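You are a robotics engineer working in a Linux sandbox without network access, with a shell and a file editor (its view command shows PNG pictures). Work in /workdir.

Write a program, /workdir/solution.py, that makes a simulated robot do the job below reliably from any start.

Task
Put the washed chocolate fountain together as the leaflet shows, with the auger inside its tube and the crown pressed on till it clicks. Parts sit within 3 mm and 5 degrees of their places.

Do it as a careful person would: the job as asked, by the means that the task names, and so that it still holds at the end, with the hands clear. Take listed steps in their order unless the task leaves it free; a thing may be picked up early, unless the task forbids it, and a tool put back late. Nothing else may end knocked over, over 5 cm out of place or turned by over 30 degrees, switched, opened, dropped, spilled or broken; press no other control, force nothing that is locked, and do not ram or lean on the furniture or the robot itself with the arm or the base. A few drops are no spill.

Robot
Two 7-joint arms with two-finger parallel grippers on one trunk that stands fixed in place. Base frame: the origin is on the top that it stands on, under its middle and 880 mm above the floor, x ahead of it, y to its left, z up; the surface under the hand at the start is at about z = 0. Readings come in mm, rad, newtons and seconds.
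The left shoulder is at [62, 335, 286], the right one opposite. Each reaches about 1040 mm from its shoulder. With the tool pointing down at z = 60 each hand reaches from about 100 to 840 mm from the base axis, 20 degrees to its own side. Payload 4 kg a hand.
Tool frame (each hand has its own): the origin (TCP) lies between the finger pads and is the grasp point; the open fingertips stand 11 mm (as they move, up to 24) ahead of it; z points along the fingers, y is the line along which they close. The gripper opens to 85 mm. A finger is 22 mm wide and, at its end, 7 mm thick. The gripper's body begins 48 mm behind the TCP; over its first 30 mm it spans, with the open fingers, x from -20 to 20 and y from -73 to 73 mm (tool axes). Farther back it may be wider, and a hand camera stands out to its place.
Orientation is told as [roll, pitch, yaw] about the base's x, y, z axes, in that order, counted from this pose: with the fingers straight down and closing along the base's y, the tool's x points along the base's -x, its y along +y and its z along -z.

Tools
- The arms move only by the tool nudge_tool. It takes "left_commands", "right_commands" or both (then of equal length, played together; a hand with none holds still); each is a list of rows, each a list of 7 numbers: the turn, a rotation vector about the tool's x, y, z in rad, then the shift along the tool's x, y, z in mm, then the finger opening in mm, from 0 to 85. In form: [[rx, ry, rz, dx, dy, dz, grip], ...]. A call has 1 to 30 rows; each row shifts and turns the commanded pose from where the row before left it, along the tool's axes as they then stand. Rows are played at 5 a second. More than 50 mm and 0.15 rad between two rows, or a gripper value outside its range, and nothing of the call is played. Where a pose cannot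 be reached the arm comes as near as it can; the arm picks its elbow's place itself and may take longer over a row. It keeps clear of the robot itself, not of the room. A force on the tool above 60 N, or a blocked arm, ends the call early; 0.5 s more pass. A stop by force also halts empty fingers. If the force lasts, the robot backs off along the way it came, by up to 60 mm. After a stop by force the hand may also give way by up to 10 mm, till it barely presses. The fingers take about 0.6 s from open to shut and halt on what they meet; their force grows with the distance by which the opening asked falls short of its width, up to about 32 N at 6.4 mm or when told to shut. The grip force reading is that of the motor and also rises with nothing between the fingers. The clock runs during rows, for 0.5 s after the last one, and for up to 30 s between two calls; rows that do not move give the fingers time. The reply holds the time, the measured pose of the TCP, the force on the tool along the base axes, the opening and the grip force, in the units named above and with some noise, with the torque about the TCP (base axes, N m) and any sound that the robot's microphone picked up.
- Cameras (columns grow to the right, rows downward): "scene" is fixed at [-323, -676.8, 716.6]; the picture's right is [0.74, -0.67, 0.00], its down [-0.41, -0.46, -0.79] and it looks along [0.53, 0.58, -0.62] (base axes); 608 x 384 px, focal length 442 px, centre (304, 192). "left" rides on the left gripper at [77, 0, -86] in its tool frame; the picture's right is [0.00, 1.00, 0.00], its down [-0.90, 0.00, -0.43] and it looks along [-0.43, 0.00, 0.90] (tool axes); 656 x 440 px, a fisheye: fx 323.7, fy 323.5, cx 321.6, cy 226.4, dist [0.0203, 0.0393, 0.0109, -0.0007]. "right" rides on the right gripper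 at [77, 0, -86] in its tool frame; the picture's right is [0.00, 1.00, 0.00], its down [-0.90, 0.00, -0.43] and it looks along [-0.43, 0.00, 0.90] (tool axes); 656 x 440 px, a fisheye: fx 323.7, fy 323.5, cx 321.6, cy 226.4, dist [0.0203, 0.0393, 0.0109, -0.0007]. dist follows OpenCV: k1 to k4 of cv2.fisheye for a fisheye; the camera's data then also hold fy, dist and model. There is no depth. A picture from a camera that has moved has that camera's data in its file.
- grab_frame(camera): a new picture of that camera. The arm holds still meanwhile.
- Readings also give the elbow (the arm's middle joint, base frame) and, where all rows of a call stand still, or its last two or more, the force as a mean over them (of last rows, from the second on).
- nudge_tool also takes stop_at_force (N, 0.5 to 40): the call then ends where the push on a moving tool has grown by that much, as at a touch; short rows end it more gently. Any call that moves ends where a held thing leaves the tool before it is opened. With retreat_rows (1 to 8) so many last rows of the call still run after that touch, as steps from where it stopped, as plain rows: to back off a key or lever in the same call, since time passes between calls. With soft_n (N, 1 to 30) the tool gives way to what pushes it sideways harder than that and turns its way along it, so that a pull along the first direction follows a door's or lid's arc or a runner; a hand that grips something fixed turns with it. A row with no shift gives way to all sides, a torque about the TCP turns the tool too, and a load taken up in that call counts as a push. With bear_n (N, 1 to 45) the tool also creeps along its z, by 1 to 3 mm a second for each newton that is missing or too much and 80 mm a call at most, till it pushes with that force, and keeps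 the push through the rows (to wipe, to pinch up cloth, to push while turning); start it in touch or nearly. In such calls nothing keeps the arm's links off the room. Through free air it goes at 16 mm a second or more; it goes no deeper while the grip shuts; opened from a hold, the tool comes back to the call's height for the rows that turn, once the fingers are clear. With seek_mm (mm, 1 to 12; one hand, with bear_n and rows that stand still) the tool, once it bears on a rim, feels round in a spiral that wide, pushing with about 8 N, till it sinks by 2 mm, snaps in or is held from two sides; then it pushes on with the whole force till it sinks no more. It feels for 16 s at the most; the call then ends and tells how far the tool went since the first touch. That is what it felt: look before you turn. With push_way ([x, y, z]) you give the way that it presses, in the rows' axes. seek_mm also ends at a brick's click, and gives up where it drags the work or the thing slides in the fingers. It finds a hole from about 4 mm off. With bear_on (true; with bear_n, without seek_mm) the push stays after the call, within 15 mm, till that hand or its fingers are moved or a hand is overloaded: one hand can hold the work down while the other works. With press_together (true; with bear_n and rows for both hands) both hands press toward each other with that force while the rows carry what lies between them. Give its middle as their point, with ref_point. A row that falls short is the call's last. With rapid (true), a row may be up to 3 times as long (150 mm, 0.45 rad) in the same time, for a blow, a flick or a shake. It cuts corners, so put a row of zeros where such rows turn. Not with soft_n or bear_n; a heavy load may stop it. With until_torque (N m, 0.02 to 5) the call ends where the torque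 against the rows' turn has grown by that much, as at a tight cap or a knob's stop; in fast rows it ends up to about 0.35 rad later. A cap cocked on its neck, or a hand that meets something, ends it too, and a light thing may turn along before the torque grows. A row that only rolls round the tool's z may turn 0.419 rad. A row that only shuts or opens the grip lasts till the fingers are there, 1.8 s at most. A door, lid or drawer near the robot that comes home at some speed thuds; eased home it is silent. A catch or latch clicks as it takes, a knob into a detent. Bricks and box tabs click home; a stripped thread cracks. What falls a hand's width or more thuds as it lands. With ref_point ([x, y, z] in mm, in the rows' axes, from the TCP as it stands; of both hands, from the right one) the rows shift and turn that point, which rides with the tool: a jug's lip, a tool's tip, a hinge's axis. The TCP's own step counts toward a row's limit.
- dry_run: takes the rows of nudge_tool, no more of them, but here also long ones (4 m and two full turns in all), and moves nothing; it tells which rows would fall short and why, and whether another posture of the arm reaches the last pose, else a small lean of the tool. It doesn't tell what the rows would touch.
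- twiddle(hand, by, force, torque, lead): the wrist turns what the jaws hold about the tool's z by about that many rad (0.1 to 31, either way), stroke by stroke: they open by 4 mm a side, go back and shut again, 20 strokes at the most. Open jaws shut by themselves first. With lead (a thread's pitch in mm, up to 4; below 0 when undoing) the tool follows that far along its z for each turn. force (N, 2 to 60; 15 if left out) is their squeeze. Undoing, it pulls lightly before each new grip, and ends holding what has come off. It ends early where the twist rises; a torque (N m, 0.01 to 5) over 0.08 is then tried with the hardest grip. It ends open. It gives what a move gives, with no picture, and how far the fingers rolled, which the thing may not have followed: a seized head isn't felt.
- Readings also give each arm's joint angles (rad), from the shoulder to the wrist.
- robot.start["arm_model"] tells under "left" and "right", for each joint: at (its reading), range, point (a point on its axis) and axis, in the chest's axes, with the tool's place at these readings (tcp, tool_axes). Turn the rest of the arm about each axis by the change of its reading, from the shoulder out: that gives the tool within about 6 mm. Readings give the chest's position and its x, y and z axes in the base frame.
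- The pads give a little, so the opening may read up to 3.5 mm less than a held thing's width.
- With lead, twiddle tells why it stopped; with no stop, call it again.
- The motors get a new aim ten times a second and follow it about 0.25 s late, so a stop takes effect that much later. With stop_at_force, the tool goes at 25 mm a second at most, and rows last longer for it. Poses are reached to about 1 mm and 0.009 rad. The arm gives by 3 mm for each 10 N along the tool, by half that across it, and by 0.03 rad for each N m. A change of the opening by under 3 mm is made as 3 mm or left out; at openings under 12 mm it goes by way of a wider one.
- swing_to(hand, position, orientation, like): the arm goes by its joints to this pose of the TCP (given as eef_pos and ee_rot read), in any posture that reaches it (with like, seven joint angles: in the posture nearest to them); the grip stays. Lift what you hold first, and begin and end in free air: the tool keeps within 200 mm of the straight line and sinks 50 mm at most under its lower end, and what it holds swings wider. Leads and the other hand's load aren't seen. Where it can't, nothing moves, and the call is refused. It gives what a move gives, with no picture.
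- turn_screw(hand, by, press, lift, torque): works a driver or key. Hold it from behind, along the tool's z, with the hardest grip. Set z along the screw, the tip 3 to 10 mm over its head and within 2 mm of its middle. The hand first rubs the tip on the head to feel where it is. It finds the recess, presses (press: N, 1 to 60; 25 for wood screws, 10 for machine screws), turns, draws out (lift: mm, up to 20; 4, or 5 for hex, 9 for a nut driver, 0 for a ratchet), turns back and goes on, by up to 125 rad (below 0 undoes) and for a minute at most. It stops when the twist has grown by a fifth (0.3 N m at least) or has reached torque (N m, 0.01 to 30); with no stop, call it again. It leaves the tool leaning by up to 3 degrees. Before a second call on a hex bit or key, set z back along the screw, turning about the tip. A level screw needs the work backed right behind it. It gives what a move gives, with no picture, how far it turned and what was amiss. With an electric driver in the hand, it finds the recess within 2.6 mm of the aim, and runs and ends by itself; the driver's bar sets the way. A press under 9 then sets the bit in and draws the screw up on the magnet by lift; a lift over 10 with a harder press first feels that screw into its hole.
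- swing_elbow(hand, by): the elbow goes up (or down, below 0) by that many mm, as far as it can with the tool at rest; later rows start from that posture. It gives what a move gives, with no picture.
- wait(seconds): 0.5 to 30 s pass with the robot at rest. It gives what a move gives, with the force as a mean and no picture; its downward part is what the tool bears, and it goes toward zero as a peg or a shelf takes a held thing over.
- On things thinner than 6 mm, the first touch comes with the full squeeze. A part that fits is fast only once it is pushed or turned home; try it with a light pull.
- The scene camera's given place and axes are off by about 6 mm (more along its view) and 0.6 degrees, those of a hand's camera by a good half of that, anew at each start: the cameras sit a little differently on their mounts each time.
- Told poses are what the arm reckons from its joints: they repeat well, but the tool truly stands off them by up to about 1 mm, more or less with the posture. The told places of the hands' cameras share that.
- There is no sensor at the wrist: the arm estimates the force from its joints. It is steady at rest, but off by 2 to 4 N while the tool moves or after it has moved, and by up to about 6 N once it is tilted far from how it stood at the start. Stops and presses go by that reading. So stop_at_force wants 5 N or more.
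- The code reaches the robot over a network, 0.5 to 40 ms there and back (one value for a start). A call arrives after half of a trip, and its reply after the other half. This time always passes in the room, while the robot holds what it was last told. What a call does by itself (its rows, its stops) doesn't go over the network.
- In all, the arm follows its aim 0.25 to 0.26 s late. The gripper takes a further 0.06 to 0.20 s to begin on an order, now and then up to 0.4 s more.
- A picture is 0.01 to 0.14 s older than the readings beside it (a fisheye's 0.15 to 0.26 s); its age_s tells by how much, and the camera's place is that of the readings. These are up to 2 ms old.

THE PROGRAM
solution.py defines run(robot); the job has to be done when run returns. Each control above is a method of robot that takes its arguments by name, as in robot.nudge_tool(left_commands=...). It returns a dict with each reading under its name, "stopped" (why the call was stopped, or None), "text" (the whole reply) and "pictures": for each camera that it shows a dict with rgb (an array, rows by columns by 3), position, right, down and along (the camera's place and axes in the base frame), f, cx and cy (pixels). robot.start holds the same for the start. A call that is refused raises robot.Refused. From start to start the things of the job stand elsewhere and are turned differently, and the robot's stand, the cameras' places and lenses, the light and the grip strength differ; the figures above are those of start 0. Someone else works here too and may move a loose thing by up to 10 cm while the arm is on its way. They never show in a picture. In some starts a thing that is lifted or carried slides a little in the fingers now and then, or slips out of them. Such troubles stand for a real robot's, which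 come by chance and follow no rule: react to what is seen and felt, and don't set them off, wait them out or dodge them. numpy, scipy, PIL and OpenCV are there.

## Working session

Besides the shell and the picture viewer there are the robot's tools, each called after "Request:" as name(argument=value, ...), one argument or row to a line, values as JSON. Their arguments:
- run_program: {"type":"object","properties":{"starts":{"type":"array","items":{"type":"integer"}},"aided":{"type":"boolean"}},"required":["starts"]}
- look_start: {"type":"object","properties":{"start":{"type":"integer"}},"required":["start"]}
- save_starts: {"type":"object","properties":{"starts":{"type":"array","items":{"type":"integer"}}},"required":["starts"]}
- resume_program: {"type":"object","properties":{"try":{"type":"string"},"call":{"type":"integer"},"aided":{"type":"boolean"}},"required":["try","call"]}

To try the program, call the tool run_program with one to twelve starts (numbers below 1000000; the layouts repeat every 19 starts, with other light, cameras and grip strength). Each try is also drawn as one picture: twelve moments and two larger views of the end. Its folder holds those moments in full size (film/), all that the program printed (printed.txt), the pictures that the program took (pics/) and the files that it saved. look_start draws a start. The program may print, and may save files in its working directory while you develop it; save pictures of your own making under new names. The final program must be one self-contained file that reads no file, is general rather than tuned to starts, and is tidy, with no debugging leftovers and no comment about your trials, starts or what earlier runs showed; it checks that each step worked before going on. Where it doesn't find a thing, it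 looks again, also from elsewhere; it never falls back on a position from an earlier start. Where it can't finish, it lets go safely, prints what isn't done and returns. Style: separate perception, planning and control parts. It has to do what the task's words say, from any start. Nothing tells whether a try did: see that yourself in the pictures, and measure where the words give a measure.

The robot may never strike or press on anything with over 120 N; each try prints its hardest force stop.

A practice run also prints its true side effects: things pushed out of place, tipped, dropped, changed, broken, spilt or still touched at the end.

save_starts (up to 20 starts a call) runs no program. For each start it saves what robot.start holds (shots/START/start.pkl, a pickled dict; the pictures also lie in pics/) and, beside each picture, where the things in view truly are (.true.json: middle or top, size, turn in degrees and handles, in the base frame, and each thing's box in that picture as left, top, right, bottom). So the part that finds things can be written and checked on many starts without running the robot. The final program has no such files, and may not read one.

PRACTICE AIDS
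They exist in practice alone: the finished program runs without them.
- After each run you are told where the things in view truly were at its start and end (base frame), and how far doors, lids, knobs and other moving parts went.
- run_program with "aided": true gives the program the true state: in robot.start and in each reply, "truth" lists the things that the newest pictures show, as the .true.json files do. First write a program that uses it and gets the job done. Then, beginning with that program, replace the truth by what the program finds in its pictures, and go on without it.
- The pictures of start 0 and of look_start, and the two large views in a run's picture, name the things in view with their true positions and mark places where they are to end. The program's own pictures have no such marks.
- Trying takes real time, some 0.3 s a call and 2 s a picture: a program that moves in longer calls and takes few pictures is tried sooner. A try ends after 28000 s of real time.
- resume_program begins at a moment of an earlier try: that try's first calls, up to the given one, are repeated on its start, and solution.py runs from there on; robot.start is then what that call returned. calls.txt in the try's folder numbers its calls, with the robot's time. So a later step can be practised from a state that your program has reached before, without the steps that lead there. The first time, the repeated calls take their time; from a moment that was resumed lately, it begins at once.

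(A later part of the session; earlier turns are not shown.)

Request:
run_program(
  starts=[76,77,78,79,80,81,82,83],
)

```text
start 76: the program ran to its end; ended at 509 s after 303 calls; force stops 0; side effects: none; picture: runs/031_start76/film.png
truly, at the start (base frame, mm): fountain motor base middle [290.0, 26.0, 40.0], turned -8.0 degrees; fountain bowl middle [300.0, -199.0, 16.0], turned -119.0 degrees; fountain auger middle [324.0, -397.0, 76.0], turned -84.0 degrees; fountain tube middle [202.0, -474.0, 16.0], turned -66.0 degrees; spacer collar middle [264.0, 431.0, 18.0], turned -95.0 degrees; large fountain tier middle [397.0, 379.0, 23.0], turned -90.0 degrees; middle fountain tier middle [397.0, 191.0, 23.0], turned 177.0 degrees; small fountain tier middle [249.0, 311.0, 23.0], turned 143.0 degrees; fountain crown middle [289.0, 200.0, 20.0], turned -90.0 degrees; fountain peg board middle [368.0, -392.0, 14.0], turned -84.0 degrees; beaker middle [450.0, -560.0, 55.0], turned -90.0 degrees; fountain tier board middle [355.0, 305.0, 4.0], turned -90.0 degrees; small shallow steel pan middle [560.0, -400.0, 33.0], turned -90.0 degrees; spray bottle middle [620.0, -560.0, 135.0], turned 110.0 degrees; highball glass middle [480.0, -690.0, 73.0], turned -90.0 degrees; chocolate fountain leaflet middle [580.0, 300.0, 133.0], turned -90.0 degrees
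truly, at the end (base frame, mm): fountain motor base middle [290.0, 26.0, 40.0], turned -8.0 degrees; fountain bowl middle [289.0, 27.0, 71.0], turned -38.0 degrees; fountain auger middle [289.0, 26.0, 127.0], turned -35.0 degrees; fountain tube middle [288.0, 26.0, 130.0], turned -91.0 degrees; spacer collar middle [288.0, 26.0, 89.0], turned -143.0 degrees; large fountain tier middle [289.0, 27.0, 114.0], turned -174.0 degrees; middle fountain tier middle [289.0, 26.0, 144.0], turned 140.0 degrees; small fountain tier middle [289.0, 26.0, 174.0], turned 59.0 degrees; fountain crown middle [288.0, 26.0, 203.0], turned -130.0 degrees; hardness meter middle [247.0, -673.0, 9.0], turned -93.0 degrees; hardness meter power button middle [243.0, -754.0, 22.0], slid to -0.0 (shut 0.0, open 4.0); probe thermometer middle [327.0, -673.0, 9.0], turned -86.0 degrees; probe thermometer power button middle [332.0, -754.0, 22.0], slid to -0.0 (shut 0.0, open 4.0); beaker middle [450.0, -560.0, 55.0], turned -90.0 degrees; highball glass middle [480.0, -690.0, 73.0], turned -90.0 degrees; fountain peg board middle [368.0, -392.0, 14.0], turned -84.0 degrees
truly, parts that move: hardness meter power button slides from 0 (shut) to 4 (open) mm: -0 at the start, -0 to -0 on the way, -0 at the end; probe thermometer power button slides from 0 (shut) to 4 (open) mm: -0 at the start, -0 to -0 on the way, -0 at the end; spray bottle trigger turns from 0 (shut) to 20 (open) degrees: -0 at the start, -0 to -0 on the way, -0 at the end; fork drawer slides from 0 (shut) to 368 (open) mm: 0 at the start, 0 to 0 on the way, 0 at the end; spoon drawer slides from 0 (shut) to 368 (open) mm: 0 at the start, 0 to 0 on the way, 0 at the end; test kit drawer slides from 0 (shut) to 368 (open) mm: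 0 at the start, 0 to 0 on the way, 0 at the end
The fountain is put together.

start 77: the program ran to its end; ended at 473 s after 285 calls; force stops 0; side effects: none; picture: runs/031_start77/film.png
truly, at the start (base frame, mm): fountain motor base middle [272.0, 42.0, 40.0], turned -91.0 degrees; fountain bowl middle [251.0, -194.0, 16.0], turned 90.0 degrees; fountain auger middle [293.0, -438.0, 76.0], turned -97.0 degrees; fountain tube middle [426.0, -321.0, 71.0], turned 88.0 degrees; spacer collar middle [323.0, 447.0, 15.0], turned -56.0 degrees; large fountain tier middle [404.0, 331.0, 23.0], turned 174.0 degrees; middle fountain tier middle [400.0, 205.0, 23.0], turned -90.0 degrees; small fountain tier middle [280.0, 290.0, 23.0], turned -90.0 degrees; fountain crown middle [292.0, 164.0, 20.0], turned -47.0 degrees; coffee cup middle [518.0, -48.0, 33.0], turned -148.0 degrees; fountain tier board middle [345.0, 290.0, 4.0], turned -90.0 degrees; chocolate fountain leaflet middle [580.0, 300.0, 133.0], turned -90.0 degrees; cutlery pot middle [625.0, -40.0, 65.0], turned -90.0 degrees; soup bowl middle [575.0, -195.0, 28.0], turned 64.0 degrees; fountain peg board middle [338.0, -443.0, 14.0], turned -97.0 degrees; small shallow steel pan middle [560.0, -400.0, 33.0], turned -90.0 degrees
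truly, at the end (base frame, mm): fountain motor base middle [272.0, 42.0, 40.0], turned -91.0 degrees; fountain bowl middle [273.0, 42.0, 71.0], turned -120.0 degrees; fountain auger middle [272.0, 42.0, 127.0], turned -92.0 degrees; fountain tube middle [273.0, 42.0, 130.0], turned 152.0 degrees; spacer collar middle [273.0, 42.0, 89.0], turned -144.0 degrees; large fountain tier middle [274.0, 42.0, 114.0], turned 113.0 degrees; middle fountain tier middle [273.0, 42.0, 144.0], turned -124.0 degrees; small fountain tier middle [273.0, 42.0, 174.0], turned -142.0 degrees; fountain crown middle [273.0, 42.0, 203.0], turned -43.0 degrees; hardness meter middle [247.0, -673.0, 9.0], turned -93.0 degrees; hardness meter power button middle [243.0, -754.0, 22.0], slid to -0.0 (shut 0.0, open 4.0); probe thermometer middle [327.0, -673.0, 9.0], turned -86.0 degrees; probe thermometer power button middle [332.0, -754.0, 22.0], slid to -0.0 (shut 0.0, open 4.0); beaker middle [450.0, -560.0, 55.0], turned -90.0 degrees; fountain peg board middle [338.0, -443.0, 14.0], turned -97.0 degrees; highball glass middle [480.0, -690.0, 73.0], turned -90.0 degrees
truly, parts that move: spray bottle trigger turns from 0 (shut) to 20 (open) degrees: -0 at the start, -0 to -0 on the way, -0 at the end; hardness meter power button slides from 0 (shut) to 4 (open) mm: -0 at the start, -0 to -0 on the way, -0 at the end; probe thermometer power button slides from 0 (shut) to 4 (open) mm: -0 at the start, -0 to -0 on the way, -0 at the end; fork drawer slides from 0 (shut) to 368 (open) mm: 0 at the start, 0 to 0 on the way, 0 at the end
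The fountain is put together.

start 78: the program ran to its end; ended at 444 s after 267 calls; force stops 0; side effects: none; picture: runs/031_start78/film.png
truly, at the start (base frame, mm): fountain motor base middle [338.0, 13.0, 40.0], turned 168.0 degrees; fountain bowl middle [324.0, -183.0, 16.0], turned 12.0 degrees; fountain auger middle [242.0, -410.0, 76.0], turned -92.0 degrees; fountain tube middle [265.0, -317.0, 71.0], turned -1.0 degrees; spacer collar middle [251.0, 420.0, 18.0], turned -54.0 degrees; large fountain tier middle [383.0, 363.0, 23.0], turned -90.0 degrees; middle fountain tier middle [394.0, 203.0, 23.0], turned -90.0 degrees; small fountain tier middle [275.0, 289.0, 23.0], turned -90.0 degrees; fountain crown middle [301.0, 161.0, 20.0], turned 112.0 degrees; beaker middle [450.0, -560.0, 55.0], turned -90.0 degrees; fountain peg board middle [287.0, -412.0, 14.0], turned -92.0 degrees; small shallow steel pan middle [560.0, -400.0, 33.0], turned -90.0 degrees; spray bottle middle [620.0, -560.0, 135.0], turned 110.0 degrees; highball glass middle [480.0, -690.0, 73.0], turned -90.0 degrees; chocolate fountain leaflet middle [579.0, 289.0, 133.0], turned -91.0 degrees; probe thermometer middle [327.0, -673.0, 9.0], turned -86.0 degrees
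truly, at the end (base frame, mm): fountain motor base middle [338.0, 13.0, 40.0], turned 168.0 degrees; fountain bowl middle [338.0, 12.0, 71.0], turned 90.0 degrees; fountain auger middle [338.0, 13.0, 127.0], turned -149.0 degrees; fountain tube middle [339.0, 12.0, 130.0], turned 76.0 degrees; spacer collar middle [339.0, 12.0, 89.0], turned -137.0 degrees; large fountain tier middle [338.0, 12.0, 114.0], turned -139.0 degrees; middle fountain tier middle [339.0, 12.0, 144.0], turned -119.0 degrees; small fountain tier middle [339.0, 12.0, 174.0], turned -154.0 degrees; fountain crown middle [339.0, 12.0, 203.0], turned 31.0 degrees; hardness meter middle [247.0, -673.0, 9.0], turned -93.0 degrees; hardness meter power button middle [243.0, -754.0, 22.0], slid to -0.0 (shut 0.0, open 4.0); probe thermometer middle [327.0, -673.0, 9.0], turned -86.0 degrees; probe thermometer power button middle [332.0, -754.0, 22.0], slid to -0.0 (shut 0.0, open 4.0); beaker middle [450.0, -560.0, 55.0], turned -90.0 degrees; fountain peg board middle [287.0, -412.0, 14.0], turned -92.0 degrees; highball glass middle [480.0, -690.0, 73.0], turned -90.0 degrees
truly, parts that move: hardness meter power button slides from 0 (shut) to 4 (open) mm: -0 at the start, -0 to -0 on the way, -0 at the end; probe thermometer power button slides from 0 (shut) to 4 (open) mm: -0 at the start, -0 to -0 on the way, -0 at the end; spray bottle trigger turns from 0 (shut) to 20 (open) degrees: -0 at the start, -0 to -0 on the way, -0 at the end; spoon drawer slides from 0 (shut) to 368 (open) mm: 0 at the start, 0 to 0 on the way, 0 at the end; fork drawer slides from 0 (shut) to 368 (open) mm: 0 at the start, 0 to 0 on the way, 0 at the end
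The fountain is put together.

start 79: the program ran to its end; ended at 496 s after 301 calls; force stops 0; side effects: none; picture: runs/031_start79/film.png
truly, at the start (base frame, mm): fountain motor base middle [346.0, 51.0, 40.0], turned -85.0 degrees; fountain bowl middle [259.0, -187.0, 16.0], turned 131.0 degrees; fountain auger middle [316.0, -424.0, 76.0], turned -91.0 degrees; fountain tube middle [285.0, -342.0, 71.0], turned 109.0 degrees; spacer collar middle [269.0, 420.0, 18.0], turned -92.0 degrees; large fountain tier middle [385.0, 381.0, 23.0], turned -92.0 degrees; middle fountain tier middle [392.0, 221.0, 23.0], turned -92.0 degrees; small fountain tier middle [252.0, 320.0, 23.0], turned 134.0 degrees; fountain crown middle [254.0, 216.0, 20.0], turned 99.0 degrees; fountain peg board middle [361.0, -425.0, 14.0], turned -91.0 degrees; beaker middle [450.0, -560.0, 55.0], turned -90.0 degrees; small shallow steel pan middle [560.0, -400.0, 33.0], turned -90.0 degrees; spray bottle middle [620.0, -560.0, 135.0], turned 110.0 degrees; highball glass middle [480.0, -690.0, 73.0], turned -90.0 degrees; chocolate fountain leaflet middle [580.0, 300.0, 133.0], turned -90.0 degrees; probe thermometer middle [327.0, -673.0, 9.0], turned -86.0 degrees
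truly, at the end (base frame, mm): fountain motor base middle [346.0, 51.0, 40.0], turned -85.0 degrees; fountain bowl middle [346.0, 52.0, 71.0], turned -168.0 degrees; fountain auger middle [346.0, 52.0, 127.0], turned -125.0 degrees; fountain tube middle [346.0, 52.0, 130.0], turned 177.0 degrees; spacer collar middle [347.0, 52.0, 89.0], turned -154.0 degrees; large fountain tier middle [346.0, 52.0, 114.0], turned -153.0 degrees; middle fountain tier middle [346.0, 52.0, 144.0], turned -111.0 degrees; small fountain tier middle [347.0, 52.0, 174.0], turned 59.0 degrees; fountain crown middle [346.0, 52.0, 203.0], turned 42.0 degrees; hardness meter middle [247.0, -673.0, 9.0], turned -93.0 degrees; hardness meter power button middle [243.0, -754.0, 22.0], slid to -0.0 (shut 0.0, open 4.0); probe thermometer middle [327.0, -673.0, 9.0], turned -86.0 degrees; probe thermometer power button middle [332.0, -754.0, 22.0], slid to -0.0 (shut 0.0, open 4.0); beaker middle [450.0, -560.0, 55.0], turned -90.0 degrees; highball glass middle [480.0, -690.0, 73.0], turned -90.0 degrees; fountain peg board middle [361.0, -425.0, 14.0], turned -91.0 degrees
truly, parts that move: hardness meter power button slides from 0 (shut) to 4 (open) mm: -0 at the start, -0 to -0 on the way, -0 at the end; probe thermometer power button slides from 0 (shut) to 4 (open) mm: -0 at the start, -0 to -0 on the way, -0 at the end; spray bottle trigger turns from 0 (shut) to 20 (open) degrees: -0 at the start, -0 to -0 on the way, -0 at the end; spoon drawer slides from 0 (shut) to 368 (open) mm: 0 at the start, 0 to 0 on the way, 0 at the end; fork drawer slides from 0 (shut) to 368 (open) mm: 0 at the start, 0 to 0 on the way, 0 at the end
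Trouble: the bowl is not where it was
Trouble: the tube slipped out of the right hand
The fountain is put together.

start 80: the program ran to its end; ended at 503 s after 300 calls; force stops 0; side effects: none; picture: runs/031_start80/film.png
truly, at the start (base frame, mm): fountain motor base middle [294.0, 76.0, 40.0], turned 170.0 degrees; fountain bowl middle [205.0, -153.0, 16.0], turned 40.0 degrees; fountain auger middle [247.0, -350.0, 76.0], turned -107.0 degrees; fountain tube middle [276.0, -518.0, 16.0], turned 161.0 degrees; spacer collar middle [228.0, 490.0, 17.0], turned -107.0 degrees; large fountain tier middle [337.0, 415.0, 23.0], turned -90.0 degrees; middle fountain tier middle [329.0, 293.0, 23.0], turned -4.0 degrees; small fountain tier middle [180.0, 343.0, 22.0], turned -124.0 degrees; fountain crown middle [193.0, 226.0, 20.0], turned -164.0 degrees; beaker middle [400.0, -510.0, 55.0], turned -90.0 degrees; highball glass middle [430.0, -640.0, 73.0], turned -90.0 degrees; probe thermometer middle [284.0, -624.0, 9.0], turned -94.0 degrees; probe thermometer power button middle [278.0, -705.0, 22.0], slid to -0.0 (shut 0.0, open 4.0); hardness meter middle [202.0, -625.0, 9.0], turned -89.0 degrees; hardness meter power button middle [203.0, -707.0, 22.0], slid to -0.0 (shut 0.0, open 4.0); fountain peg board middle [290.0, -363.0, 14.0], turned -107.0 degrees
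truly, at the end (base frame, mm): fountain motor base middle [294.0, 76.0, 40.0], turned 170.0 degrees; fountain bowl middle [294.0, 77.0, 71.0], turned -119.0 degrees; fountain auger middle [294.0, 76.0, 127.0], turned 24.0 degrees; fountain tube middle [293.0, 77.0, 130.0], turned 165.0 degrees; large fountain tier middle [293.0, 77.0, 114.0], turned -165.0 degrees; middle fountain tier middle [294.0, 77.0, 144.0], turned -62.0 degrees; small fountain tier middle [294.0, 78.0, 174.0], turned 131.0 degrees; fountain crown middle [293.0, 77.0, 203.0], turned 148.0 degrees; hardness meter power button middle [203.0, -707.0, 22.0], slid to -0.0 (shut 0.0, open 4.0); hardness meter middle [202.0, -625.0, 9.0], turned -89.0 degrees; probe thermometer power button middle [276.0, -704.0, 22.0], slid to -0.0 (shut 0.0, open 4.0); probe thermometer middle [284.0, -623.0, 9.0], turned -96.0 degrees; highball glass middle [430.0, -640.0, 73.0], turned -90.0 degrees; beaker middle [400.0, -510.0, 55.0], turned -90.0 degrees; fountain peg board middle [290.0, -363.0, 14.0], turned -107.0 degrees; wiping cloth middle [231.0, -871.0, 1.0], its own corners [[166.0, -756.0, 1.0], [162.0, -976.0, 2.0], [174.0, -982.0, 3.0], [170.0, -762.0, 3.0]], 53% lying open
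truly, parts that move: probe thermometer power button slides from 0 (shut) to 4 (open) mm: -0 at the start, -0 to -0 on the way, -0 at the end; hardness meter power button slides from 0 (shut) to 4 (open) mm: -0 at the start, -0 to -0 on the way, -0 at the end; spray bottle trigger turns from 0 (shut) to 20 (open) degrees: -0 at the start, -0 to -0 on the way, -0 at the end; spoon drawer slides from 0 (shut) to 368 (open) mm: 0 at the start, 0 to 0 on the way, 0 at the end; fork drawer slides from 0 (shut) to 368 (open) mm: 0 at the start, 0 to 0 on the way, 0 at the end
The fountain is put together.

start 81: the program ran to its end; ended at 464 s after 271 calls; force stops 0; side effects: none; picture: runs/031_start81/film.png
truly, at the start (base frame, mm): fountain motor base middle [278.0, -69.0, 40.0], turned -112.0 degrees; fountain bowl middle [207.0, -269.0, 16.0], turned -90.0 degrees; fountain auger middle [207.0, -481.0, 76.0], turned -95.0 degrees; fountain tube middle [354.0, -387.0, 71.0], turned 139.0 degrees; spacer collar middle [179.0, 394.0, 15.0], turned -117.0 degrees; large fountain tier middle [335.0, 320.0, 23.0], turned -93.0 degrees; middle fountain tier middle [325.0, 187.0, 23.0], turned 90.0 degrees; small fountain tier middle [224.0, 251.0, 23.0], turned -93.0 degrees; fountain crown middle [211.0, 174.0, 20.0], turned 5.0 degrees; beaker middle [400.0, -610.0, 55.0], turned -90.0 degrees; fountain peg board middle [252.0, -485.0, 14.0], turned -95.0 degrees; chocolate fountain leaflet middle [530.0, 250.0, 133.0], turned -90.0 degrees; highball glass middle [430.0, -740.0, 73.0], turned -90.0 degrees; probe thermometer middle [277.0, -723.0, 9.0], turned -86.0 degrees; hardness meter middle [197.0, -723.0, 9.0], turned -93.0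 degrees; probe thermometer power button middle [282.0, -804.0, 22.0], slid to -0.0 (shut 0.0, open 4.0)
truly, at the end (base frame, mm): fountain motor base middle [278.0, -69.0, 40.0], turned -112.0 degrees; fountain bowl middle [277.0, -69.0, 71.0], turned -31.0 degrees; fountain auger middle [277.0, -69.0, 127.0], turned -127.0 degrees; fountain tube middle [276.0, -68.0, 130.0], turned -152.0 degrees; large fountain tier middle [276.0, -68.0, 114.0], turned 164.0 degrees; middle fountain tier middle [276.0, -69.0, 144.0], turned 24.0 degrees; small fountain tier middle [277.0, -68.0, 174.0], turned 176.0 degrees; fountain crown middle [276.0, -68.0, 203.0], turned -118.0 degrees; beaker middle [400.0, -610.0, 55.0], turned -90.0 degrees; fountain peg board middle [252.0, -485.0, 14.0], turned -95.0 degrees; hardness meter middle [197.0, -723.0, 9.0], turned -93.0 degrees; probe thermometer middle [277.0, -723.0, 9.0], turned -86.0 degrees; hardness meter power button middle [193.0, -804.0, 22.0], slid to -0.0 (shut 0.0, open 4.0); probe thermometer power button middle [282.0, -804.0, 22.0], slid to -0.0 (shut 0.0, open 4.0); highball glass middle [430.0, -740.0, 73.0], turned -90.0 degrees; spray bottle middle [570.0, -610.0, 135.0], turned 110.0 degrees
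truly, parts that move: probe thermometer power button slides from 0 (shut) to 4 (open) mm: -0 at the start, -0 to -0 on the way, -0 at the end; hardness meter power button slides from 0 (shut) to 4 (open) mm: -0 at the start, -0 to -0 on the way, -0 at the end; spray bottle trigger turns from 0 (shut) to 20 (open) degrees: -0 at the start, -0 to -0 on the way, -0 at the end; spoon drawer slides from 0 (shut) to 368 (open) mm: 0 at the start, 0 to 0 on the way, 0 at the end; fork drawer slides from 0 (shut) to 368 (open) mm: 0 at the start, 0 to 0 on the way, 0 at the end
The fountain is put together.

start 82: the program ran to its end; ended at 512 s after 308 calls; force stops 0; side effects: none; picture: runs/031_start82/film.png
truly, at the start (base frame, mm): fountain motor base middle [269.0, 70.0, 40.0], turned -70.0 degrees; fountain bowl middle [250.0, -122.0, 16.0], turned 2.0 degrees; fountain auger middle [261.0, -392.0, 76.0], turned -89.0 degrees; fountain tube middle [361.0, -280.0, 71.0], turned 10.0 degrees; spacer collar middle [226.0, 462.0, 18.0], turned 87.0 degrees; large fountain tier middle [342.0, 418.0, 23.0], turned -88.0 degrees; middle fountain tier middle [359.0, 258.0, 23.0], turned -88.0 degrees; small fountain tier middle [207.0, 352.0, 23.0], turned -93.0 degrees; fountain crown middle [267.0, 223.0, 20.0], turned -12.0 degrees; beaker middle [400.0, -510.0, 55.0], turned -90.0 degrees; highball glass middle [430.0, -640.0, 73.0], turned -90.0 degrees; probe thermometer middle [277.0, -623.0, 9.0], turned -86.0 degrees; probe thermometer power button middle [282.0, -704.0, 22.0], slid to -0.0 (shut 0.0, open 4.0); hardness meter middle [197.0, -623.0, 9.0], turned -93.0 degrees; hardness meter power button middle [193.0, -704.0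, 22.0], slid to -0.0 (shut 0.0, open 4.0); fountain peg board middle [306.0, -391.0, 14.0], turned -89.0 degrees
truly, at the end (base frame, mm): fountain motor base middle [269.0, 70.0, 40.0], turned -70.0 degrees; fountain bowl middle [269.0, 70.0, 71.0], turned 120.0 degrees; fountain auger middle [269.0, 70.0, 127.0], turned -109.0 degrees; fountain tube middle [268.0, 69.0, 130.0], turned 90.0 degrees; spacer collar middle [268.0, 70.0, 89.0], turned -59.0 degrees; large fountain tier middle [269.0, 70.0, 114.0], turned -150.0 degrees; middle fountain tier middle [268.0, 70.0, 144.0], turned -119.0 degrees; small fountain tier middle [269.0, 70.0, 174.0], turned -167.0 degrees; fountain crown middle [268.0, 69.0, 203.0], turned -59.0 degrees; hardness meter power button middle [193.0, -704.0, 22.0], slid to -0.0 (shut 0.0, open 4.0); hardness meter middle [197.0, -623.0, 9.0], turned -93.0 degrees; probe thermometer power button middle [282.0, -704.0, 22.0], slid to -0.0 (shut 0.0, open 4.0); probe thermometer middle [277.0, -623.0, 9.0], turned -86.0 degrees; highball glass middle [430.0, -640.0, 73.0], turned -90.0 degrees; beaker middle [400.0, -510.0, 55.0], turned -90.0 degrees; fountain peg board middle [306.0, -391.0, 14.0], turned -89.0 degrees
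truly, parts that move: probe thermometer power button slides from 0 (shut) to 4 (open) mm: -0 at the start, -0 to -0 on the way, -0 at the end; hardness meter power button slides from 0 (shut) to 4 (open) mm: -0 at the start, -0 to -0 on the way, -0 at the end; spray bottle trigger turns from 0 (shut) to 20 (open) degrees: -0 at the start, -0 to -0 on the way, -0 at the end; spoon drawer slides from 0 (shut) to 368 (open) mm: 0 at the start, 0 to 0 on the way, 0 at the end; fork drawer slides from 0 (shut) to 368 (open) mm: 0 at the start, 0 to 0 on the way, 0 at the end
Trouble: the large tier is not where it was
The fountain is put together.

start 83: the program ran to its end; ended at 642 s after 354 calls; force stops 0; side effects: none; picture: runs/031_start83/film.png
truly, at the start (base frame, mm): fountain motor base middle [291.0, 51.0, 40.0], turned 22.0 degrees; fountain bowl middle [227.0, -175.0, 16.0], turned -173.0 degrees; fountain auger middle [274.0, -371.0, 76.0], turned -92.0 degrees; fountain tube middle [307.0, -512.0, 17.0], turned 0.0 degrees; spacer collar middle [196.0, 486.0, 18.0], turned -97.0 degrees; large fountain tier middle [353.0, 411.0, 23.0], turned -5.0 degrees; middle fountain tier middle [329.0, 269.0, 23.0], turned -97.0 degrees; small fountain tier middle [220.0, 368.0, 23.0], turned -97.0 degrees; fountain crown middle [185.0, 268.0, 20.0], turned -26.0 degrees; beaker middle [400.0, -510.0, 55.0], turned -90.0 degrees; highball glass middle [430.0, -640.0, 73.0], turned -90.0 degrees; probe thermometer middle [273.0, -623.0, 9.0], turned -81.0 degrees; probe thermometer power button middle [285.0, -703.0, 22.0], slid to -0.0 (shut 0.0, open 4.0); hardness meter middle [197.0, -623.0, 9.0], turned -93.0 degrees; hardness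 meter power button middle [193.0, -704.0, 22.0], slid to -0.0 (shut 0.0, open 4.0); fountain tier board middle [285.0, 360.0, 4.0], turned -97.0 degrees
truly, at the end (base frame, mm): fountain motor base middle [291.0, 51.0, 40.0], turned 22.0 degrees; fountain bowl middle [291.0, 51.0, 71.0], turned -117.0 degrees; fountain auger middle [291.0, 51.0, 127.0], turned 36.0 degrees; fountain tube middle [291.0, 50.0, 130.0], turned -86.0 degrees; large fountain tier middle [291.0, 50.0, 114.0], turned -96.0 degrees; middle fountain tier middle [291.0, 50.0, 144.0], turned -165.0 degrees; small fountain tier middle [291.0, 50.0, 174.0], turned 175.0 degrees; fountain crown middle [291.0, 50.0, 203.0], turned -150.0 degrees; hardness meter power button middle [193.0, -704.0, 22.0], slid to -0.0 (shut 0.0, open 4.0); hardness meter middle [197.0, -623.0, 9.0], turned -93.0 degrees; probe thermometer power button middle [285.0, -703.0, 22.0], slid to -0.0 (shut 0.0, open 4.0); probe thermometer middle [273.0, -623.0, 9.0], turned -81.0 degrees; highball glass middle [430.0, -640.0, 73.0], turned -90.0 degrees; beaker middle [401.0, -510.0, 55.0], turned -90.0 degrees; fountain tier board middle [285.0, 360.0, 4.0], turned -97.0 degrees; fountain peg board middle [319.0, -372.0, 14.0], turned -92.0 degrees
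truly, parts that move: probe thermometer power button slides from 0 (shut) to 4 (open) mm: -0 at the start, -0 to -0 on the way, -0 at the end; hardness meter power button slides from 0 (shut) to 4 (open) mm: -0 at the start, -0 to -0 on the way, -0 at the end; spray bottle trigger turns from 0 (shut) to 20 (open) degrees: -0 at the start, -0 to -0 on the way, -0 at the end; spoon drawer slides from 0 (shut) to 368 (open) mm: 0 at the start, 0 to 0 on the way, 0 at the end; fork drawer slides from 0 (shut) to 368 (open) mm: 0 at the start, 0 to 0 on the way, 0 at the end
Trouble: the bowl is not where it was
Trouble: the tube slipped out of the right hand
Trouble: the tube is not where it was
The fountain is put together.
```

Request:
run_program(
  starts=[85,86,89,90,91,92,93,94],
)

```text
start 85: the program ran to its end; ended at 479 s after 297 calls; force stops 0; side effects: none; picture: runs/032_start85/film.png
truly, at the start (base frame, mm): fountain motor base middle [262.0, 11.0, 40.0], turned -60.0 degrees; fountain bowl middle [247.0, -194.0, 16.0], turned 178.0 degrees; fountain auger middle [276.0, -404.0, 76.0], turned -66.0 degrees; fountain tube middle [381.0, -401.0, 79.0], turned 107.0 degrees; spacer collar middle [253.0, 423.0, 18.0], turned -112.0 degrees; large fountain tier middle [387.0, 363.0, 23.0], turned -87.0 degrees; middle fountain tier middle [396.0, 204.0, 23.0], turned -91.0 degrees; small fountain tier middle [256.0, 279.0, 23.0], turned -173.0 degrees; fountain crown middle [289.0, 178.0, 20.0], turned -87.0 degrees; beaker middle [450.0, -560.0, 55.0], turned -90.0 degrees; fountain peg board middle [317.0, -386.0, 14.0], turned -66.0 degrees; small shallow steel pan middle [560.0, -400.0, 33.0], turned -90.0 degrees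; spray bottle middle [620.0, -560.0, 135.0], turned 110.0 degrees; highball glass middle [480.0, -690.0, 73.0], turned -90.0 degrees; probe thermometer middle [327.0, -673.0, 9.0], turned -86.0 degrees; hardness meter middle [247.0, -673.0, 9.0], turned -93.0 degrees
truly, at the end (base frame, mm): fountain motor base middle [262.0, 11.0, 40.0], turned -60.0 degrees; fountain bowl middle [263.0, 11.0, 71.0], turned -111.0 degrees; fountain auger middle [262.0, 11.0, 127.0], turned -74.0 degrees; fountain tube middle [262.0, 11.0, 130.0], turned 144.0 degrees; large fountain tier middle [262.0, 11.0, 114.0], turned -166.0 degrees; middle fountain tier middle [262.0, 12.0, 144.0], turned -155.0 degrees; small fountain tier middle [262.0, 11.0, 174.0], turned 116.0 degrees; fountain crown middle [262.0, 11.0, 203.0], turned 150.0 degrees; hardness meter middle [247.0, -673.0, 9.0], turned -93.0 degrees; hardness meter power button middle [243.0, -754.0, 22.0], slid to -0.0 (shut 0.0, open 4.0); probe thermometer middle [327.0, -673.0, 9.0], turned -86.0 degrees; probe thermometer power button middle [332.0, -754.0, 22.0], slid to -0.0 (shut 0.0, open 4.0); beaker middle [450.0, -560.0, 55.0], turned -90.0 degrees; highball glass middle [480.0, -690.0, 73.0], turned -90.0 degrees; fountain peg board middle [317.0, -386.0, 14.0], turned -66.0 degrees; wiping cloth middle [281.0, -921.0, 1.0], its own corners [[216.0, -806.0, 1.0], [212.0, -1026.0, 2.0], [224.0, -1032.0, 3.0], [220.0, -812.0, 3.0]], 53% lying open
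truly, parts that move: hardness meter power button slides from 0 (shut) to 4 (open) mm: -0 at the start, -0 to -0 on the way, -0 at the end; probe thermometer power button slides from 0 (shut) to 4 (open) mm: -0 at the start, -0 to -0 on the way, -0 at the end; spray bottle trigger turns from 0 (shut) to 20 (open) degrees: -0 at the start, -0 to -0 on the way, -0 at the end; fork drawer slides from 0 (shut) to 368 (open) mm: 0 at the start, 0 to 0 on the way, 0 at the end
The fountain is put together.

start 86: the program ran to its end; ended at 504 s after 297 calls; force stops 0; side effects: none; picture: runs/032_start86/film.png
truly, at the start (base frame, mm): fountain motor base middle [282.0, 34.0, 40.0], turned -97.0 degrees; fountain bowl middle [321.0, -179.0, 16.0], turned 102.0 degrees; fountain auger middle [326.0, -449.0, 76.0], turned -80.0 degrees; fountain tube middle [394.0, -338.0, 71.0], turned -16.0 degrees; spacer collar middle [242.0, 436.0, 17.0], turned 27.0 degrees; large fountain tier middle [380.0, 371.0, 23.0], turned -87.0 degrees; middle fountain tier middle [402.0, 212.0, 23.0], turned -87.0 degrees; small fountain tier middle [277.0, 289.0, 23.0], turned -87.0 degrees; fountain crown middle [278.0, 163.0, 20.0], turned -114.0 degrees; fountain peg board middle [371.0, -441.0, 14.0], turned -80.0 degrees; beaker middle [450.0, -560.0, 55.0], turned -90.0 degrees; fountain tier board middle [342.0, 293.0, 4.0], turned -87.0 degrees; small shallow steel pan middle [560.0, -400.0, 33.0], turned -90.0 degrees; spray bottle middle [620.0, -560.0, 135.0], turned 110.0 degrees; highball glass middle [480.0, -690.0, 73.0], turned -90.0 degrees; chocolate fountain leaflet middle [578.0, 313.0, 133.0], turned -91.0 degrees
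truly, at the end (base frame, mm): fountain motor base middle [282.0, 34.0, 40.0], turned -97.0 degrees; fountain bowl middle [282.0, 34.0, 71.0], turned 149.0 degrees; fountain auger middle [282.0, 34.0, 127.0], turned -34.0 degrees; fountain tube middle [282.0, 35.0, 130.0], turned 43.0 degrees; spacer collar middle [282.0, 35.0, 89.0], turned -79.0 degrees; large fountain tier middle [283.0, 35.0, 114.0], turned -162.0 degrees; middle fountain tier middle [282.0, 35.0, 144.0], turned -153.0 degrees; small fountain tier middle [282.0, 36.0, 174.0], turned -133.0 degrees; fountain crown middle [282.0, 35.0, 203.0], turned -133.0 degrees; hardness meter middle [247.0, -673.0, 9.0], turned -93.0 degrees; hardness meter power button middle [243.0, -754.0, 22.0], slid to -0.0 (shut 0.0, open 4.0); probe thermometer middle [327.0, -673.0, 9.0], turned -86.0 degrees; probe thermometer power button middle [332.0, -754.0, 22.0], slid to -0.0 (shut 0.0, open 4.0); beaker middle [450.0, -560.0, 55.0], turned -90.0 degrees; highball glass middle [480.0, -690.0, 73.0], turned -90.0 degrees; fountain peg board middle [371.0, -441.0, 14.0], turned -80.0 degrees
truly, parts that move: hardness meter power button slides from 0 (shut) to 4 (open) mm: -0 at the start, -0 to -0 on the way, -0 at the end; probe thermometer power button slides from 0 (shut) to 4 (open) mm: -0 at the start, -0 to -0 on the way, -0 at the end; spray bottle trigger turns from 0 (shut) to 20 (open) degrees: -0 at the start, -0 to -0 on the way, -0 at the end; fork drawer slides from 0 (shut) to 368 (open) mm: 0 at the start, 0 to 0 on the way, 0 at the end; spoon drawer slides from 0 (shut) to 368 (open) mm: 0 at the start, 0 to 0 on the way, 0 at the end
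Trouble: the middle tier slipped out of the right hand
The fountain is put together.

start 89: the program ran to its end; ended at 450 s after 273 calls; force stops 0; side effects: none; picture: runs/032_start89/film.png
truly, at the start (base frame, mm): fountain motor base middle [176.0, 62.0, 40.0], turned -9.0 degrees; fountain bowl middle [238.0, -159.0, 16.0], turned 50.0 degrees; fountain auger middle [277.0, -349.0, 76.0], turned -89.0 degrees; fountain tube middle [336.0, -426.0, 71.0], turned 141.0 degrees; spacer collar middle [191.0, 460.0, 15.0], turned -11.0 degrees; large fountain tier middle [350.0, 448.0, 23.0], turned -5.0 degrees; middle fountain tier middle [349.0, 306.0, 23.0], turned -61.0 degrees; small fountain tier middle [213.0, 346.0, 23.0], turned -166.0 degrees; fountain crown middle [230.0, 218.0, 20.0], turned -92.0 degrees; beaker middle [400.0, -510.0, 55.0], turned -90.0 degrees; highball glass middle [430.0, -640.0, 73.0], turned -90.0 degrees; probe thermometer middle [277.0, -623.0, 9.0], turned -86.0 degrees; probe thermometer power button middle [282.0, -704.0, 22.0], slid to -0.0 (shut 0.0, open 4.0); hardness meter middle [197.0, -623.0, 9.0], turned -93.0 degrees; hardness meter power button middle [193.0, -704.0, 22.0], slid to -0.0 (shut 0.0, open 4.0); fountain peg board middle [322.0, -348.0, 14.0], turned -89.0 degrees
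truly, at the end (base frame, mm): fountain motor base middle [176.0, 62.0, 40.0], turned -9.0 degrees; fountain bowl middle [175.0, 62.0, 71.0], turned -138.0 degrees; fountain auger middle [176.0, 62.0, 127.0], turned 60.0 degrees; fountain tube middle [174.0, 61.0, 130.0], turned 161.0 degrees; large fountain tier middle [175.0, 62.0, 114.0], turned -82.0 degrees; middle fountain tier middle [175.0, 62.0, 144.0], turned -106.0 degrees; small fountain tier middle [175.0, 62.0, 174.0], turned 119.0 degrees; fountain crown middle [174.0, 61.0, 203.0], turned -164.0 degrees; hardness meter power button middle [193.0, -704.0, 22.0], slid to -0.0 (shut 0.0, open 4.0); hardness meter middle [197.0, -623.0, 9.0], turned -93.0 degrees; probe thermometer power button middle [282.0, -704.0, 22.0], slid to -0.0 (shut 0.0, open 4.0); probe thermometer middle [277.0, -623.0, 9.0], turned -86.0 degrees; highball glass middle [430.0, -640.0, 73.0], turned -90.0 degrees; beaker middle [400.0, -510.0, 55.0], turned -90.0 degrees; wiping cloth middle [231.0, -871.0, 1.0], its own corners [[166.0, -756.0, 1.0], [162.0, -976.0, 2.0], [174.0, -982.0, 3.0], [170.0, -762.0, 3.0]], 53% lying open; fountain peg board middle [322.0, -348.0, 14.0], turned -89.0 degrees
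truly, parts that move: probe thermometer power button slides from 0 (shut) to 4 (open) mm: -0 at the start, -0 to -0 on the way, -0 at the end; hardness meter power button slides from 0 (shut) to 4 (open) mm: -0 at the start, -0 to -0 on the way, -0 at the end; spray bottle trigger turns from 0 (shut) to 20 (open) degrees: -0 at the start, -0 to -0 on the way, -0 at the end; spoon drawer slides from 0 (shut) to 368 (open) mm: 0 at the start, 0 to 0 on the way, 0 at the end; fork drawer slides from 0 (shut) to 368 (open) mm: 0 at the start, 0 to 0 on the way, 0 at the end
The fountain is put together.

start 90: the program ran to its end; ended at 497 s after 273 calls; force stops 0; side effects: none; picture: runs/032_start90/film.png
truly, at the start (base frame, mm): fountain motor base middle [346.0, -23.0, 40.0], turned 170.0 degrees; fountain bowl middle [290.0, -217.0, 16.0], turned 179.0 degrees; fountain auger middle [261.0, -444.0, 76.0], turned -89.0 degrees; fountain tube middle [324.0, -466.0, 79.0], turned -178.0 degrees; spacer collar middle [233.0, 432.0, 15.0], turned 85.0 degrees; large fountain tier middle [397.0, 358.0, 23.0], turned 102.0 degrees; middle fountain tier middle [400.0, 205.0, 23.0], turned -90.0 degrees; small fountain tier middle [228.0, 313.0, 22.0], turned 143.0 degrees; fountain crown middle [280.0, 185.0, 20.0], turned -90.0 degrees; fountain peg board middle [306.0, -443.0, 14.0], turned -89.0 degrees; beaker middle [450.0, -560.0, 55.0], turned -90.0 degrees; fountain tier board middle [345.0, 290.0, 4.0], turned -90.0 degrees; small shallow steel pan middle [560.0, -400.0, 33.0], turned -90.0 degrees; spray bottle middle [620.0, -560.0, 135.0], turned 110.0 degrees; highball glass middle [480.0, -690.0, 73.0], turned -90.0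 degrees; chocolate fountain leaflet middle [583.0, 313.0, 133.0], turned -90.0 degrees
truly, at the end (base frame, mm): fountain motor base middle [347.0, -23.0, 40.0], turned 170.0 degrees; fountain bowl middle [347.0, -23.0, 71.0], turned -137.0 degrees; fountain auger middle [347.0, -23.0, 127.0], turned -1.0 degrees; fountain tube middle [347.0, -24.0, 130.0], turned 151.0 degrees; large fountain tier middle [347.0, -24.0, 114.0], turned 28.0 degrees; middle fountain tier middle [347.0, -23.0, 144.0], turned -145.0 degrees; small fountain tier middle [347.0, -24.0, 174.0], turned 44.0 degrees; fountain crown middle [347.0, -24.0, 203.0], turned -150.0 degrees; hardness meter middle [247.0, -673.0, 9.0], turned -93.0 degrees; hardness meter power button middle [243.0, -754.0, 22.0], slid to -0.0 (shut 0.0, open 4.0); probe thermometer middle [327.0, -673.0, 9.0], turned -86.0 degrees; probe thermometer power button middle [332.0, -754.0, 22.0], slid to -0.0 (shut 0.0, open 4.0); beaker middle [450.0, -560.0, 55.0], turned -90.0 degrees; fountain peg board middle [306.0, -443.0, 14.0], turned -89.0 degrees; highball glass middle [480.0, -690.0, 73.0], turned -90.0 degrees; spray bottle trigger middle [633.0, -594.0, 225.0], turned to -0.0 degrees (shut 0.0, open 20.0)
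truly, parts that move: hardness meter power button slides from 0 (shut) to 4 (open) mm: -0 at the start, -0 to -0 on the way, -0 at the end; probe thermometer power button slides from 0 (shut) to 4 (open) mm: -0 at the start, -0 to -0 on the way, -0 at the end; spray bottle trigger turns from 0 (shut) to 20 (open) degrees: -0 at the start, -0 to -0 on the way, -0 at the end; spoon drawer slides from 0 (shut) to 368 (open) mm: 0 at the start, 0 to 0 on the way, 0 at the end; fork drawer slides from 0 (shut) to 368 (open) mm: 0 at the start, 0 to 0 on the way, 0 at the end
The fountain is put together.

start 91: the program ran to its end; ended at 481 s after 278 calls; force stops 0; side effects: none; picture: runs/032_start91/film.png
truly, at the start (base frame, mm): fountain motor base middle [267.0, 24.0, 40.0], turned -102.0 degrees; fountain bowl middle [288.0, -190.0, 16.0], turned -98.0 degrees; fountain auger middle [276.0, -429.0, 76.0], turned -66.0 degrees; fountain tube middle [350.0, -355.0, 79.0], turned 117.0 degrees; spacer collar middle [256.0, 431.0, 16.0], turned 3.0 degrees; large fountain tier middle [385.0, 363.0, 23.0], turned -86.0 degrees; middle fountain tier middle [409.0, 205.0, 23.0], turned -86.0 degrees; small fountain tier middle [275.0, 306.0, 23.0], turned -105.0 degrees; fountain crown middle [308.0, 171.0, 20.0], turned 54.0 degrees; fountain peg board middle [317.0, -411.0, 14.0], turned -66.0 degrees; beaker middle [450.0, -560.0, 55.0], turned -90.0 degrees; small shallow steel pan middle [560.0, -400.0, 33.0], turned -90.0 degrees; spray bottle trigger middle [633.0, -594.0, 225.0], turned to -0.0 degrees (shut 0.0, open 20.0); spray bottle middle [620.0, -560.0, 135.0], turned 110.0 degrees; highball glass middle [480.0,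 -690.0, 73.0], turned -90.0 degrees; fountain tier board middle [348.0, 286.0, 4.0], turned -86.0 degrees
truly, at the end (base frame, mm): fountain motor base middle [267.0, 24.0, 40.0], turned -102.0 degrees; fountain bowl middle [266.0, 24.0, 71.0], turned -15.0 degrees; fountain auger middle [267.0, 24.0, 127.0], turned -48.0 degrees; fountain tube middle [266.0, 25.0, 130.0], turned -158.0 degrees; spacer collar middle [266.0, 25.0, 89.0], turned -123.0 degrees; large fountain tier middle [265.0, 25.0, 114.0], turned -155.0 degrees; middle fountain tier middle [266.0, 25.0, 144.0], turned -143.0 degrees; small fountain tier middle [266.0, 25.0, 174.0], turned 164.0 degrees; fountain crown middle [266.0, 25.0, 203.0], turned 33.0 degrees; hardness meter middle [247.0, -673.0, 9.0], turned -93.0 degrees; hardness meter power button middle [243.0, -754.0, 22.0], slid to -0.0 (shut 0.0, open 4.0); probe thermometer middle [327.0, -673.0, 9.0], turned -86.0 degrees; probe thermometer power button middle [332.0, -754.0, 22.0], slid to -0.0 (shut 0.0, open 4.0); beaker middle [450.0, -560.0, 55.0], turned -90.0 degrees; highball glass middle [480.0, -690.0, 73.0], turned -90.0 degrees; fountain peg board middle [317.0, -411.0, 14.0], turned -66.0 degrees
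truly, parts that move: spray bottle trigger turns from 0 (shut) to 20 (open) degrees: -0 at the start, -0 to -0 on the way, -0 at the end; hardness meter power button slides from 0 (shut) to 4 (open) mm: -0 at the start, -0 to -0 on the way, -0 at the end; probe thermometer power button slides from 0 (shut) to 4 (open) mm: -0 at the start, -0 to -0 on the way, -0 at the end; spoon drawer slides from 0 (shut) to 368 (open) mm: 0 at the start, 0 to 0 on the way, 0 at the end; fork drawer slides from 0 (shut) to 368 (open) mm: 0 at the start, 0 to 0 on the way, 0 at the end
The fountain is put together.

start 92: the program ran to its end; ended at 905 s after 481 calls; force stops 0; side effects: none; picture: runs/032_start92/film.png
truly, at the start (base frame, mm): fountain motor base middle [277.0, 34.0, 40.0], turned -94.0 degrees; fountain bowl middle [294.0, -193.0, 16.0], turned 128.0 degrees; fountain auger middle [279.0, -404.0, 76.0], turned -91.0 degrees; fountain tube middle [343.0, -539.0, 17.0], turned 178.0 degrees; spacer collar middle [233.0, 427.0, 18.0], turned 45.0 degrees; large fountain tier middle [370.0, 370.0, 23.0], turned -89.0 degrees; middle fountain tier middle [386.0, 210.0, 23.0], turned -89.0 degrees; small fountain tier middle [246.0, 299.0, 23.0], turned 102.0 degrees; fountain crown middle [266.0, 188.0, 20.0], turned -89.0 degrees; fountain peg board middle [324.0, -404.0, 14.0], turned -91.0 degrees; beaker middle [450.0, -560.0, 55.0], turned -90.0 degrees; fountain tier board middle [329.0, 294.0, 4.0], turned -89.0 degrees; small shallow steel pan middle [560.0, -400.0, 33.0], turned -90.0 degrees; spray bottle middle [620.0, -560.0, 135.0], turned 110.0 degrees; highball glass middle [480.0, -690.0, 73.0], turned -90.0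 degrees; chocolate fountain leaflet middle [580.0, 296.0, 133.0], turned -89.0 degrees
truly, at the end (base frame, mm): fountain motor base middle [277.0, 34.0, 40.0], turned -94.0 degrees; fountain bowl middle [276.0, 35.0, 71.0], turned -140.0 degrees; fountain auger middle [276.0, 35.0, 127.0], turned -165.0 degrees; fountain tube middle [276.0, 35.0, 130.0], turned 162.0 degrees; spacer collar middle [276.0, 35.0, 89.0], turned -14.0 degrees; large fountain tier middle [277.0, 36.0, 114.0], turned -164.0 degrees; middle fountain tier middle [277.0, 35.0, 144.0], turned -137.0 degrees; small fountain tier middle [276.0, 35.0, 174.0], turned 33.0 degrees; fountain crown middle [276.0, 35.0, 203.0], turned -148.0 degrees; hardness meter middle [247.0, -673.0, 9.0], turned -93.0 degrees; hardness meter power button middle [243.0, -754.0, 22.0], slid to -0.0 (shut 0.0, open 4.0); probe thermometer middle [326.0, -671.0, 9.0], turned -90.0 degrees; probe thermometer power button middle [327.0, -753.0, 22.0], slid to -0.0 (shut 0.0, open 4.0); beaker middle [450.0, -560.0, 55.0], turned -90.0 degrees; highball glass middle [480.0, -690.0, 73.0], turned -90.0 degrees; fountain peg board middle [324.0, -404.0, 14.0], turned -91.0 degrees
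truly, parts that move: hardness meter power button slides from 0 (shut) to 4 (open) mm: -0 at the start, -0 to -0 on the way, -0 at the end; probe thermometer power button slides from 0 (shut) to 4 (open) mm: -0 at the start, -0 to -0 on the way, -0 at the end; spray bottle trigger turns from 0 (shut) to 20 (open) degrees: -0 at the start, -0 to -0 on the way, -0 at the end; fork drawer slides from 0 (shut) to 368 (open) mm: 0 at the start, 0 to 0 on the way, 0 at the end
Trouble: the auger slipped out of the right hand
Trouble: the auger slipped out of the left hand
Trouble: the fingers did not close on the tube alone
Trouble: the crown slipped out of the left hand
The fountain is put together.

start 93: the program ran to its end; ended at 468 s after 274 calls; force stops 0; side effects: none; picture: runs/032_start93/film.png
truly, at the start (base frame, mm): fountain motor base middle [335.0, 2.0, 40.0], turned -85.0 degrees; fountain bowl middle [266.0, -232.0, 16.0], turned -72.0 degrees; fountain auger middle [258.0, -405.0, 76.0], turned -102.0 degrees; fountain tube middle [298.0, -435.0, 79.0], turned -101.0 degrees; spacer collar middle [230.0, 410.0, 16.0], turned 140.0 degrees; large fountain tier middle [384.0, 354.0, 23.0], turned -100.0 degrees; middle fountain tier middle [369.0, 195.0, 23.0], turned -100.0 degrees; small fountain tier middle [262.0, 284.0, 23.0], turned -103.0 degrees; fountain crown middle [247.0, 196.0, 20.0], turned -100.0 degrees; beaker middle [450.0, -560.0, 55.0], turned -90.0 degrees; fountain peg board middle [302.0, -414.0, 14.0], turned -102.0 degrees; small shallow steel pan middle [560.0, -400.0, 33.0], turned -90.0 degrees; spray bottle trigger middle [633.0, -594.0, 225.0], turned to -0.0 degrees (shut 0.0, open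 20.0); spray bottle middle [620.0, -560.0, 135.0], turned 110.0 degrees; highball glass middle [480.0, -690.0, 73.0], turned -90.0 degrees; probe thermometer middle [327.0, -673.0, 9.0], turned -86.0 degrees
truly, at the end (base frame, mm): fountain motor base middle [335.0, 2.0, 40.0], turned -85.0 degrees; fountain bowl middle [336.0, 2.0, 71.0], turned -11.0 degrees; fountain auger middle [336.0, 2.0, 127.0], turned -1.0 degrees; fountain tube middle [334.0, 3.0, 130.0], turned -161.0 degrees; large fountain tier middle [335.0, 3.0, 114.0], turned -154.0 degrees; middle fountain tier middle [335.0, 3.0, 144.0], turned -122.0 degrees; small fountain tier middle [335.0, 3.0, 174.0], turned -178.0 degrees; fountain crown middle [334.0, 3.0, 203.0], turned 143.0 degrees; hardness meter middle [247.0, -673.0, 9.0], turned -93.0 degrees; hardness meter power button middle [243.0, -754.0, 22.0], slid to -0.0 (shut 0.0, open 4.0); probe thermometer middle [327.0, -673.0, 9.0], turned -86.0 degrees; probe thermometer power button middle [332.0, -754.0, 22.0], slid to -0.0 (shut 0.0, open 4.0); beaker middle [450.0, -560.0, 55.0], turned -90.0 degrees; fountain peg board middle [302.0, -414.0, 14.0], turned -102.0 degrees; highball glass middle [480.0, -690.0, 73.0], turned -90.0 degrees; spray bottle trigger middle [633.0, -594.0, 225.0], turned to -0.0 degrees (shut 0.0, open 20.0)
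truly, parts that move: spray bottle trigger turns from 0 (shut) to 20 (open) degrees: -0 at the start, -0 to -0 on the way, -0 at the end; hardness meter power button slides from 0 (shut) to 4 (open) mm: -0 at the start, -0 to -0 on the way, -0 at the end; probe thermometer power button slides from 0 (shut) to 4 (open) mm: -0 at the start, -0 to -0 on the way, -0 at the end; spoon drawer slides from 0 (shut) to 368 (open) mm: 0 at the start, 0 to 0 on the way, 0 at the end; fork drawer slides from 0 (shut) to 368 (open) mm: 0 at the start, 0 to 0 on the way, 0 at the end
The fountain is put together.

start 94: the program ran to its end; ended at 460 s after 273 calls; force stops 0; side effects: none; picture: runs/032_start94/film.png
truly, at the start (base frame, mm): fountain motor base middle [258.0, 40.0, 40.0], turned -98.0 degrees; fountain bowl middle [258.0, -218.0, 16.0], turned -50.0 degrees; fountain auger middle [285.0, -400.0, 76.0], turned -90.0 degrees; fountain tube middle [352.0, -483.0, 71.0], turned 52.0 degrees; spacer collar middle [232.0, 424.0, 15.0], turned 15.0 degrees; large fountain tier middle [404.0, 391.0, 23.0], turned 180.0 degrees; middle fountain tier middle [380.0, 202.0, 23.0], turned -18.0 degrees; small fountain tier middle [251.0, 304.0, 23.0], turned 50.0 degrees; fountain crown middle [280.0, 185.0, 20.0], turned -90.0 degrees; fountain peg board middle [330.0, -400.0, 14.0], turned -90.0 degrees; beaker middle [450.0, -560.0, 55.0], turned -90.0 degrees; fountain tier board middle [345.0, 290.0, 4.0], turned -90.0 degrees; small shallow steel pan middle [560.0, -400.0, 33.0], turned -90.0 degrees; spray bottle middle [620.0, -560.0, 135.0], turned 110.0 degrees; highball glass middle [480.0, -690.0, 73.0], turned -90.0 degrees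; chocolate fountain leaflet middle [580.0, 300.0, 133.0], turned -90.0 degrees
truly, at the end (base frame, mm): fountain motor base middle [258.0, 40.0, 40.0], turned -98.0 degrees; fountain bowl middle [257.0, 40.0, 71.0], turned 30.0 degrees; fountain auger middle [257.0, 40.0, 127.0], turned -65.0 degrees; fountain tube middle [257.0, 40.0, 130.0], turned 76.0 degrees; spacer collar middle [257.0, 41.0, 89.0], turned -141.0 degrees; large fountain tier middle [257.0, 41.0, 114.0], turned 106.0 degrees; middle fountain tier middle [257.0, 40.0, 144.0], turned -60.0 degrees; small fountain tier middle [257.0, 41.0, 174.0], turned -22.0 degrees; fountain crown middle [257.0, 40.0, 203.0], turned -92.0 degrees; hardness meter middle [247.0, -673.0, 9.0], turned -93.0 degrees; hardness meter power button middle [243.0, -754.0, 22.0], slid to -0.0 (shut 0.0, open 4.0); probe thermometer middle [327.0, -673.0, 9.0], turned -86.0 degrees; probe thermometer power button middle [332.0, -754.0, 22.0], slid to -0.0 (shut 0.0, open 4.0); beaker middle [450.0, -560.0, 55.0], turned -90.0 degrees; highball glass middle [480.0, -690.0, 73.0], turned -90.0 degrees; fountain peg board middle [330.0, -400.0, 14.0], turned -90.0 degrees
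truly, parts that move: hardness meter power button slides from 0 (shut) to 4 (open) mm: -0 at the start, -0 to -0 on the way, -0 at the end; probe thermometer power button slides from 0 (shut) to 4 (open) mm: -0 at the start, -0 to -0 on the way, -0 at the end; spray bottle trigger turns from 0 (shut) to 20 (open) degrees: -0 at the start, -0 to -0 on the way, -0 at the end; spoon drawer slides from 0 (shut) to 368 (open) mm: 0 at the start, 0 to 0 on the way, 0 at the end; fork drawer slides from 0 (shut) to 368 (open) mm: 0 at the start, 0 to 0 on the way, 0 at the end
The fountain is put together.
```

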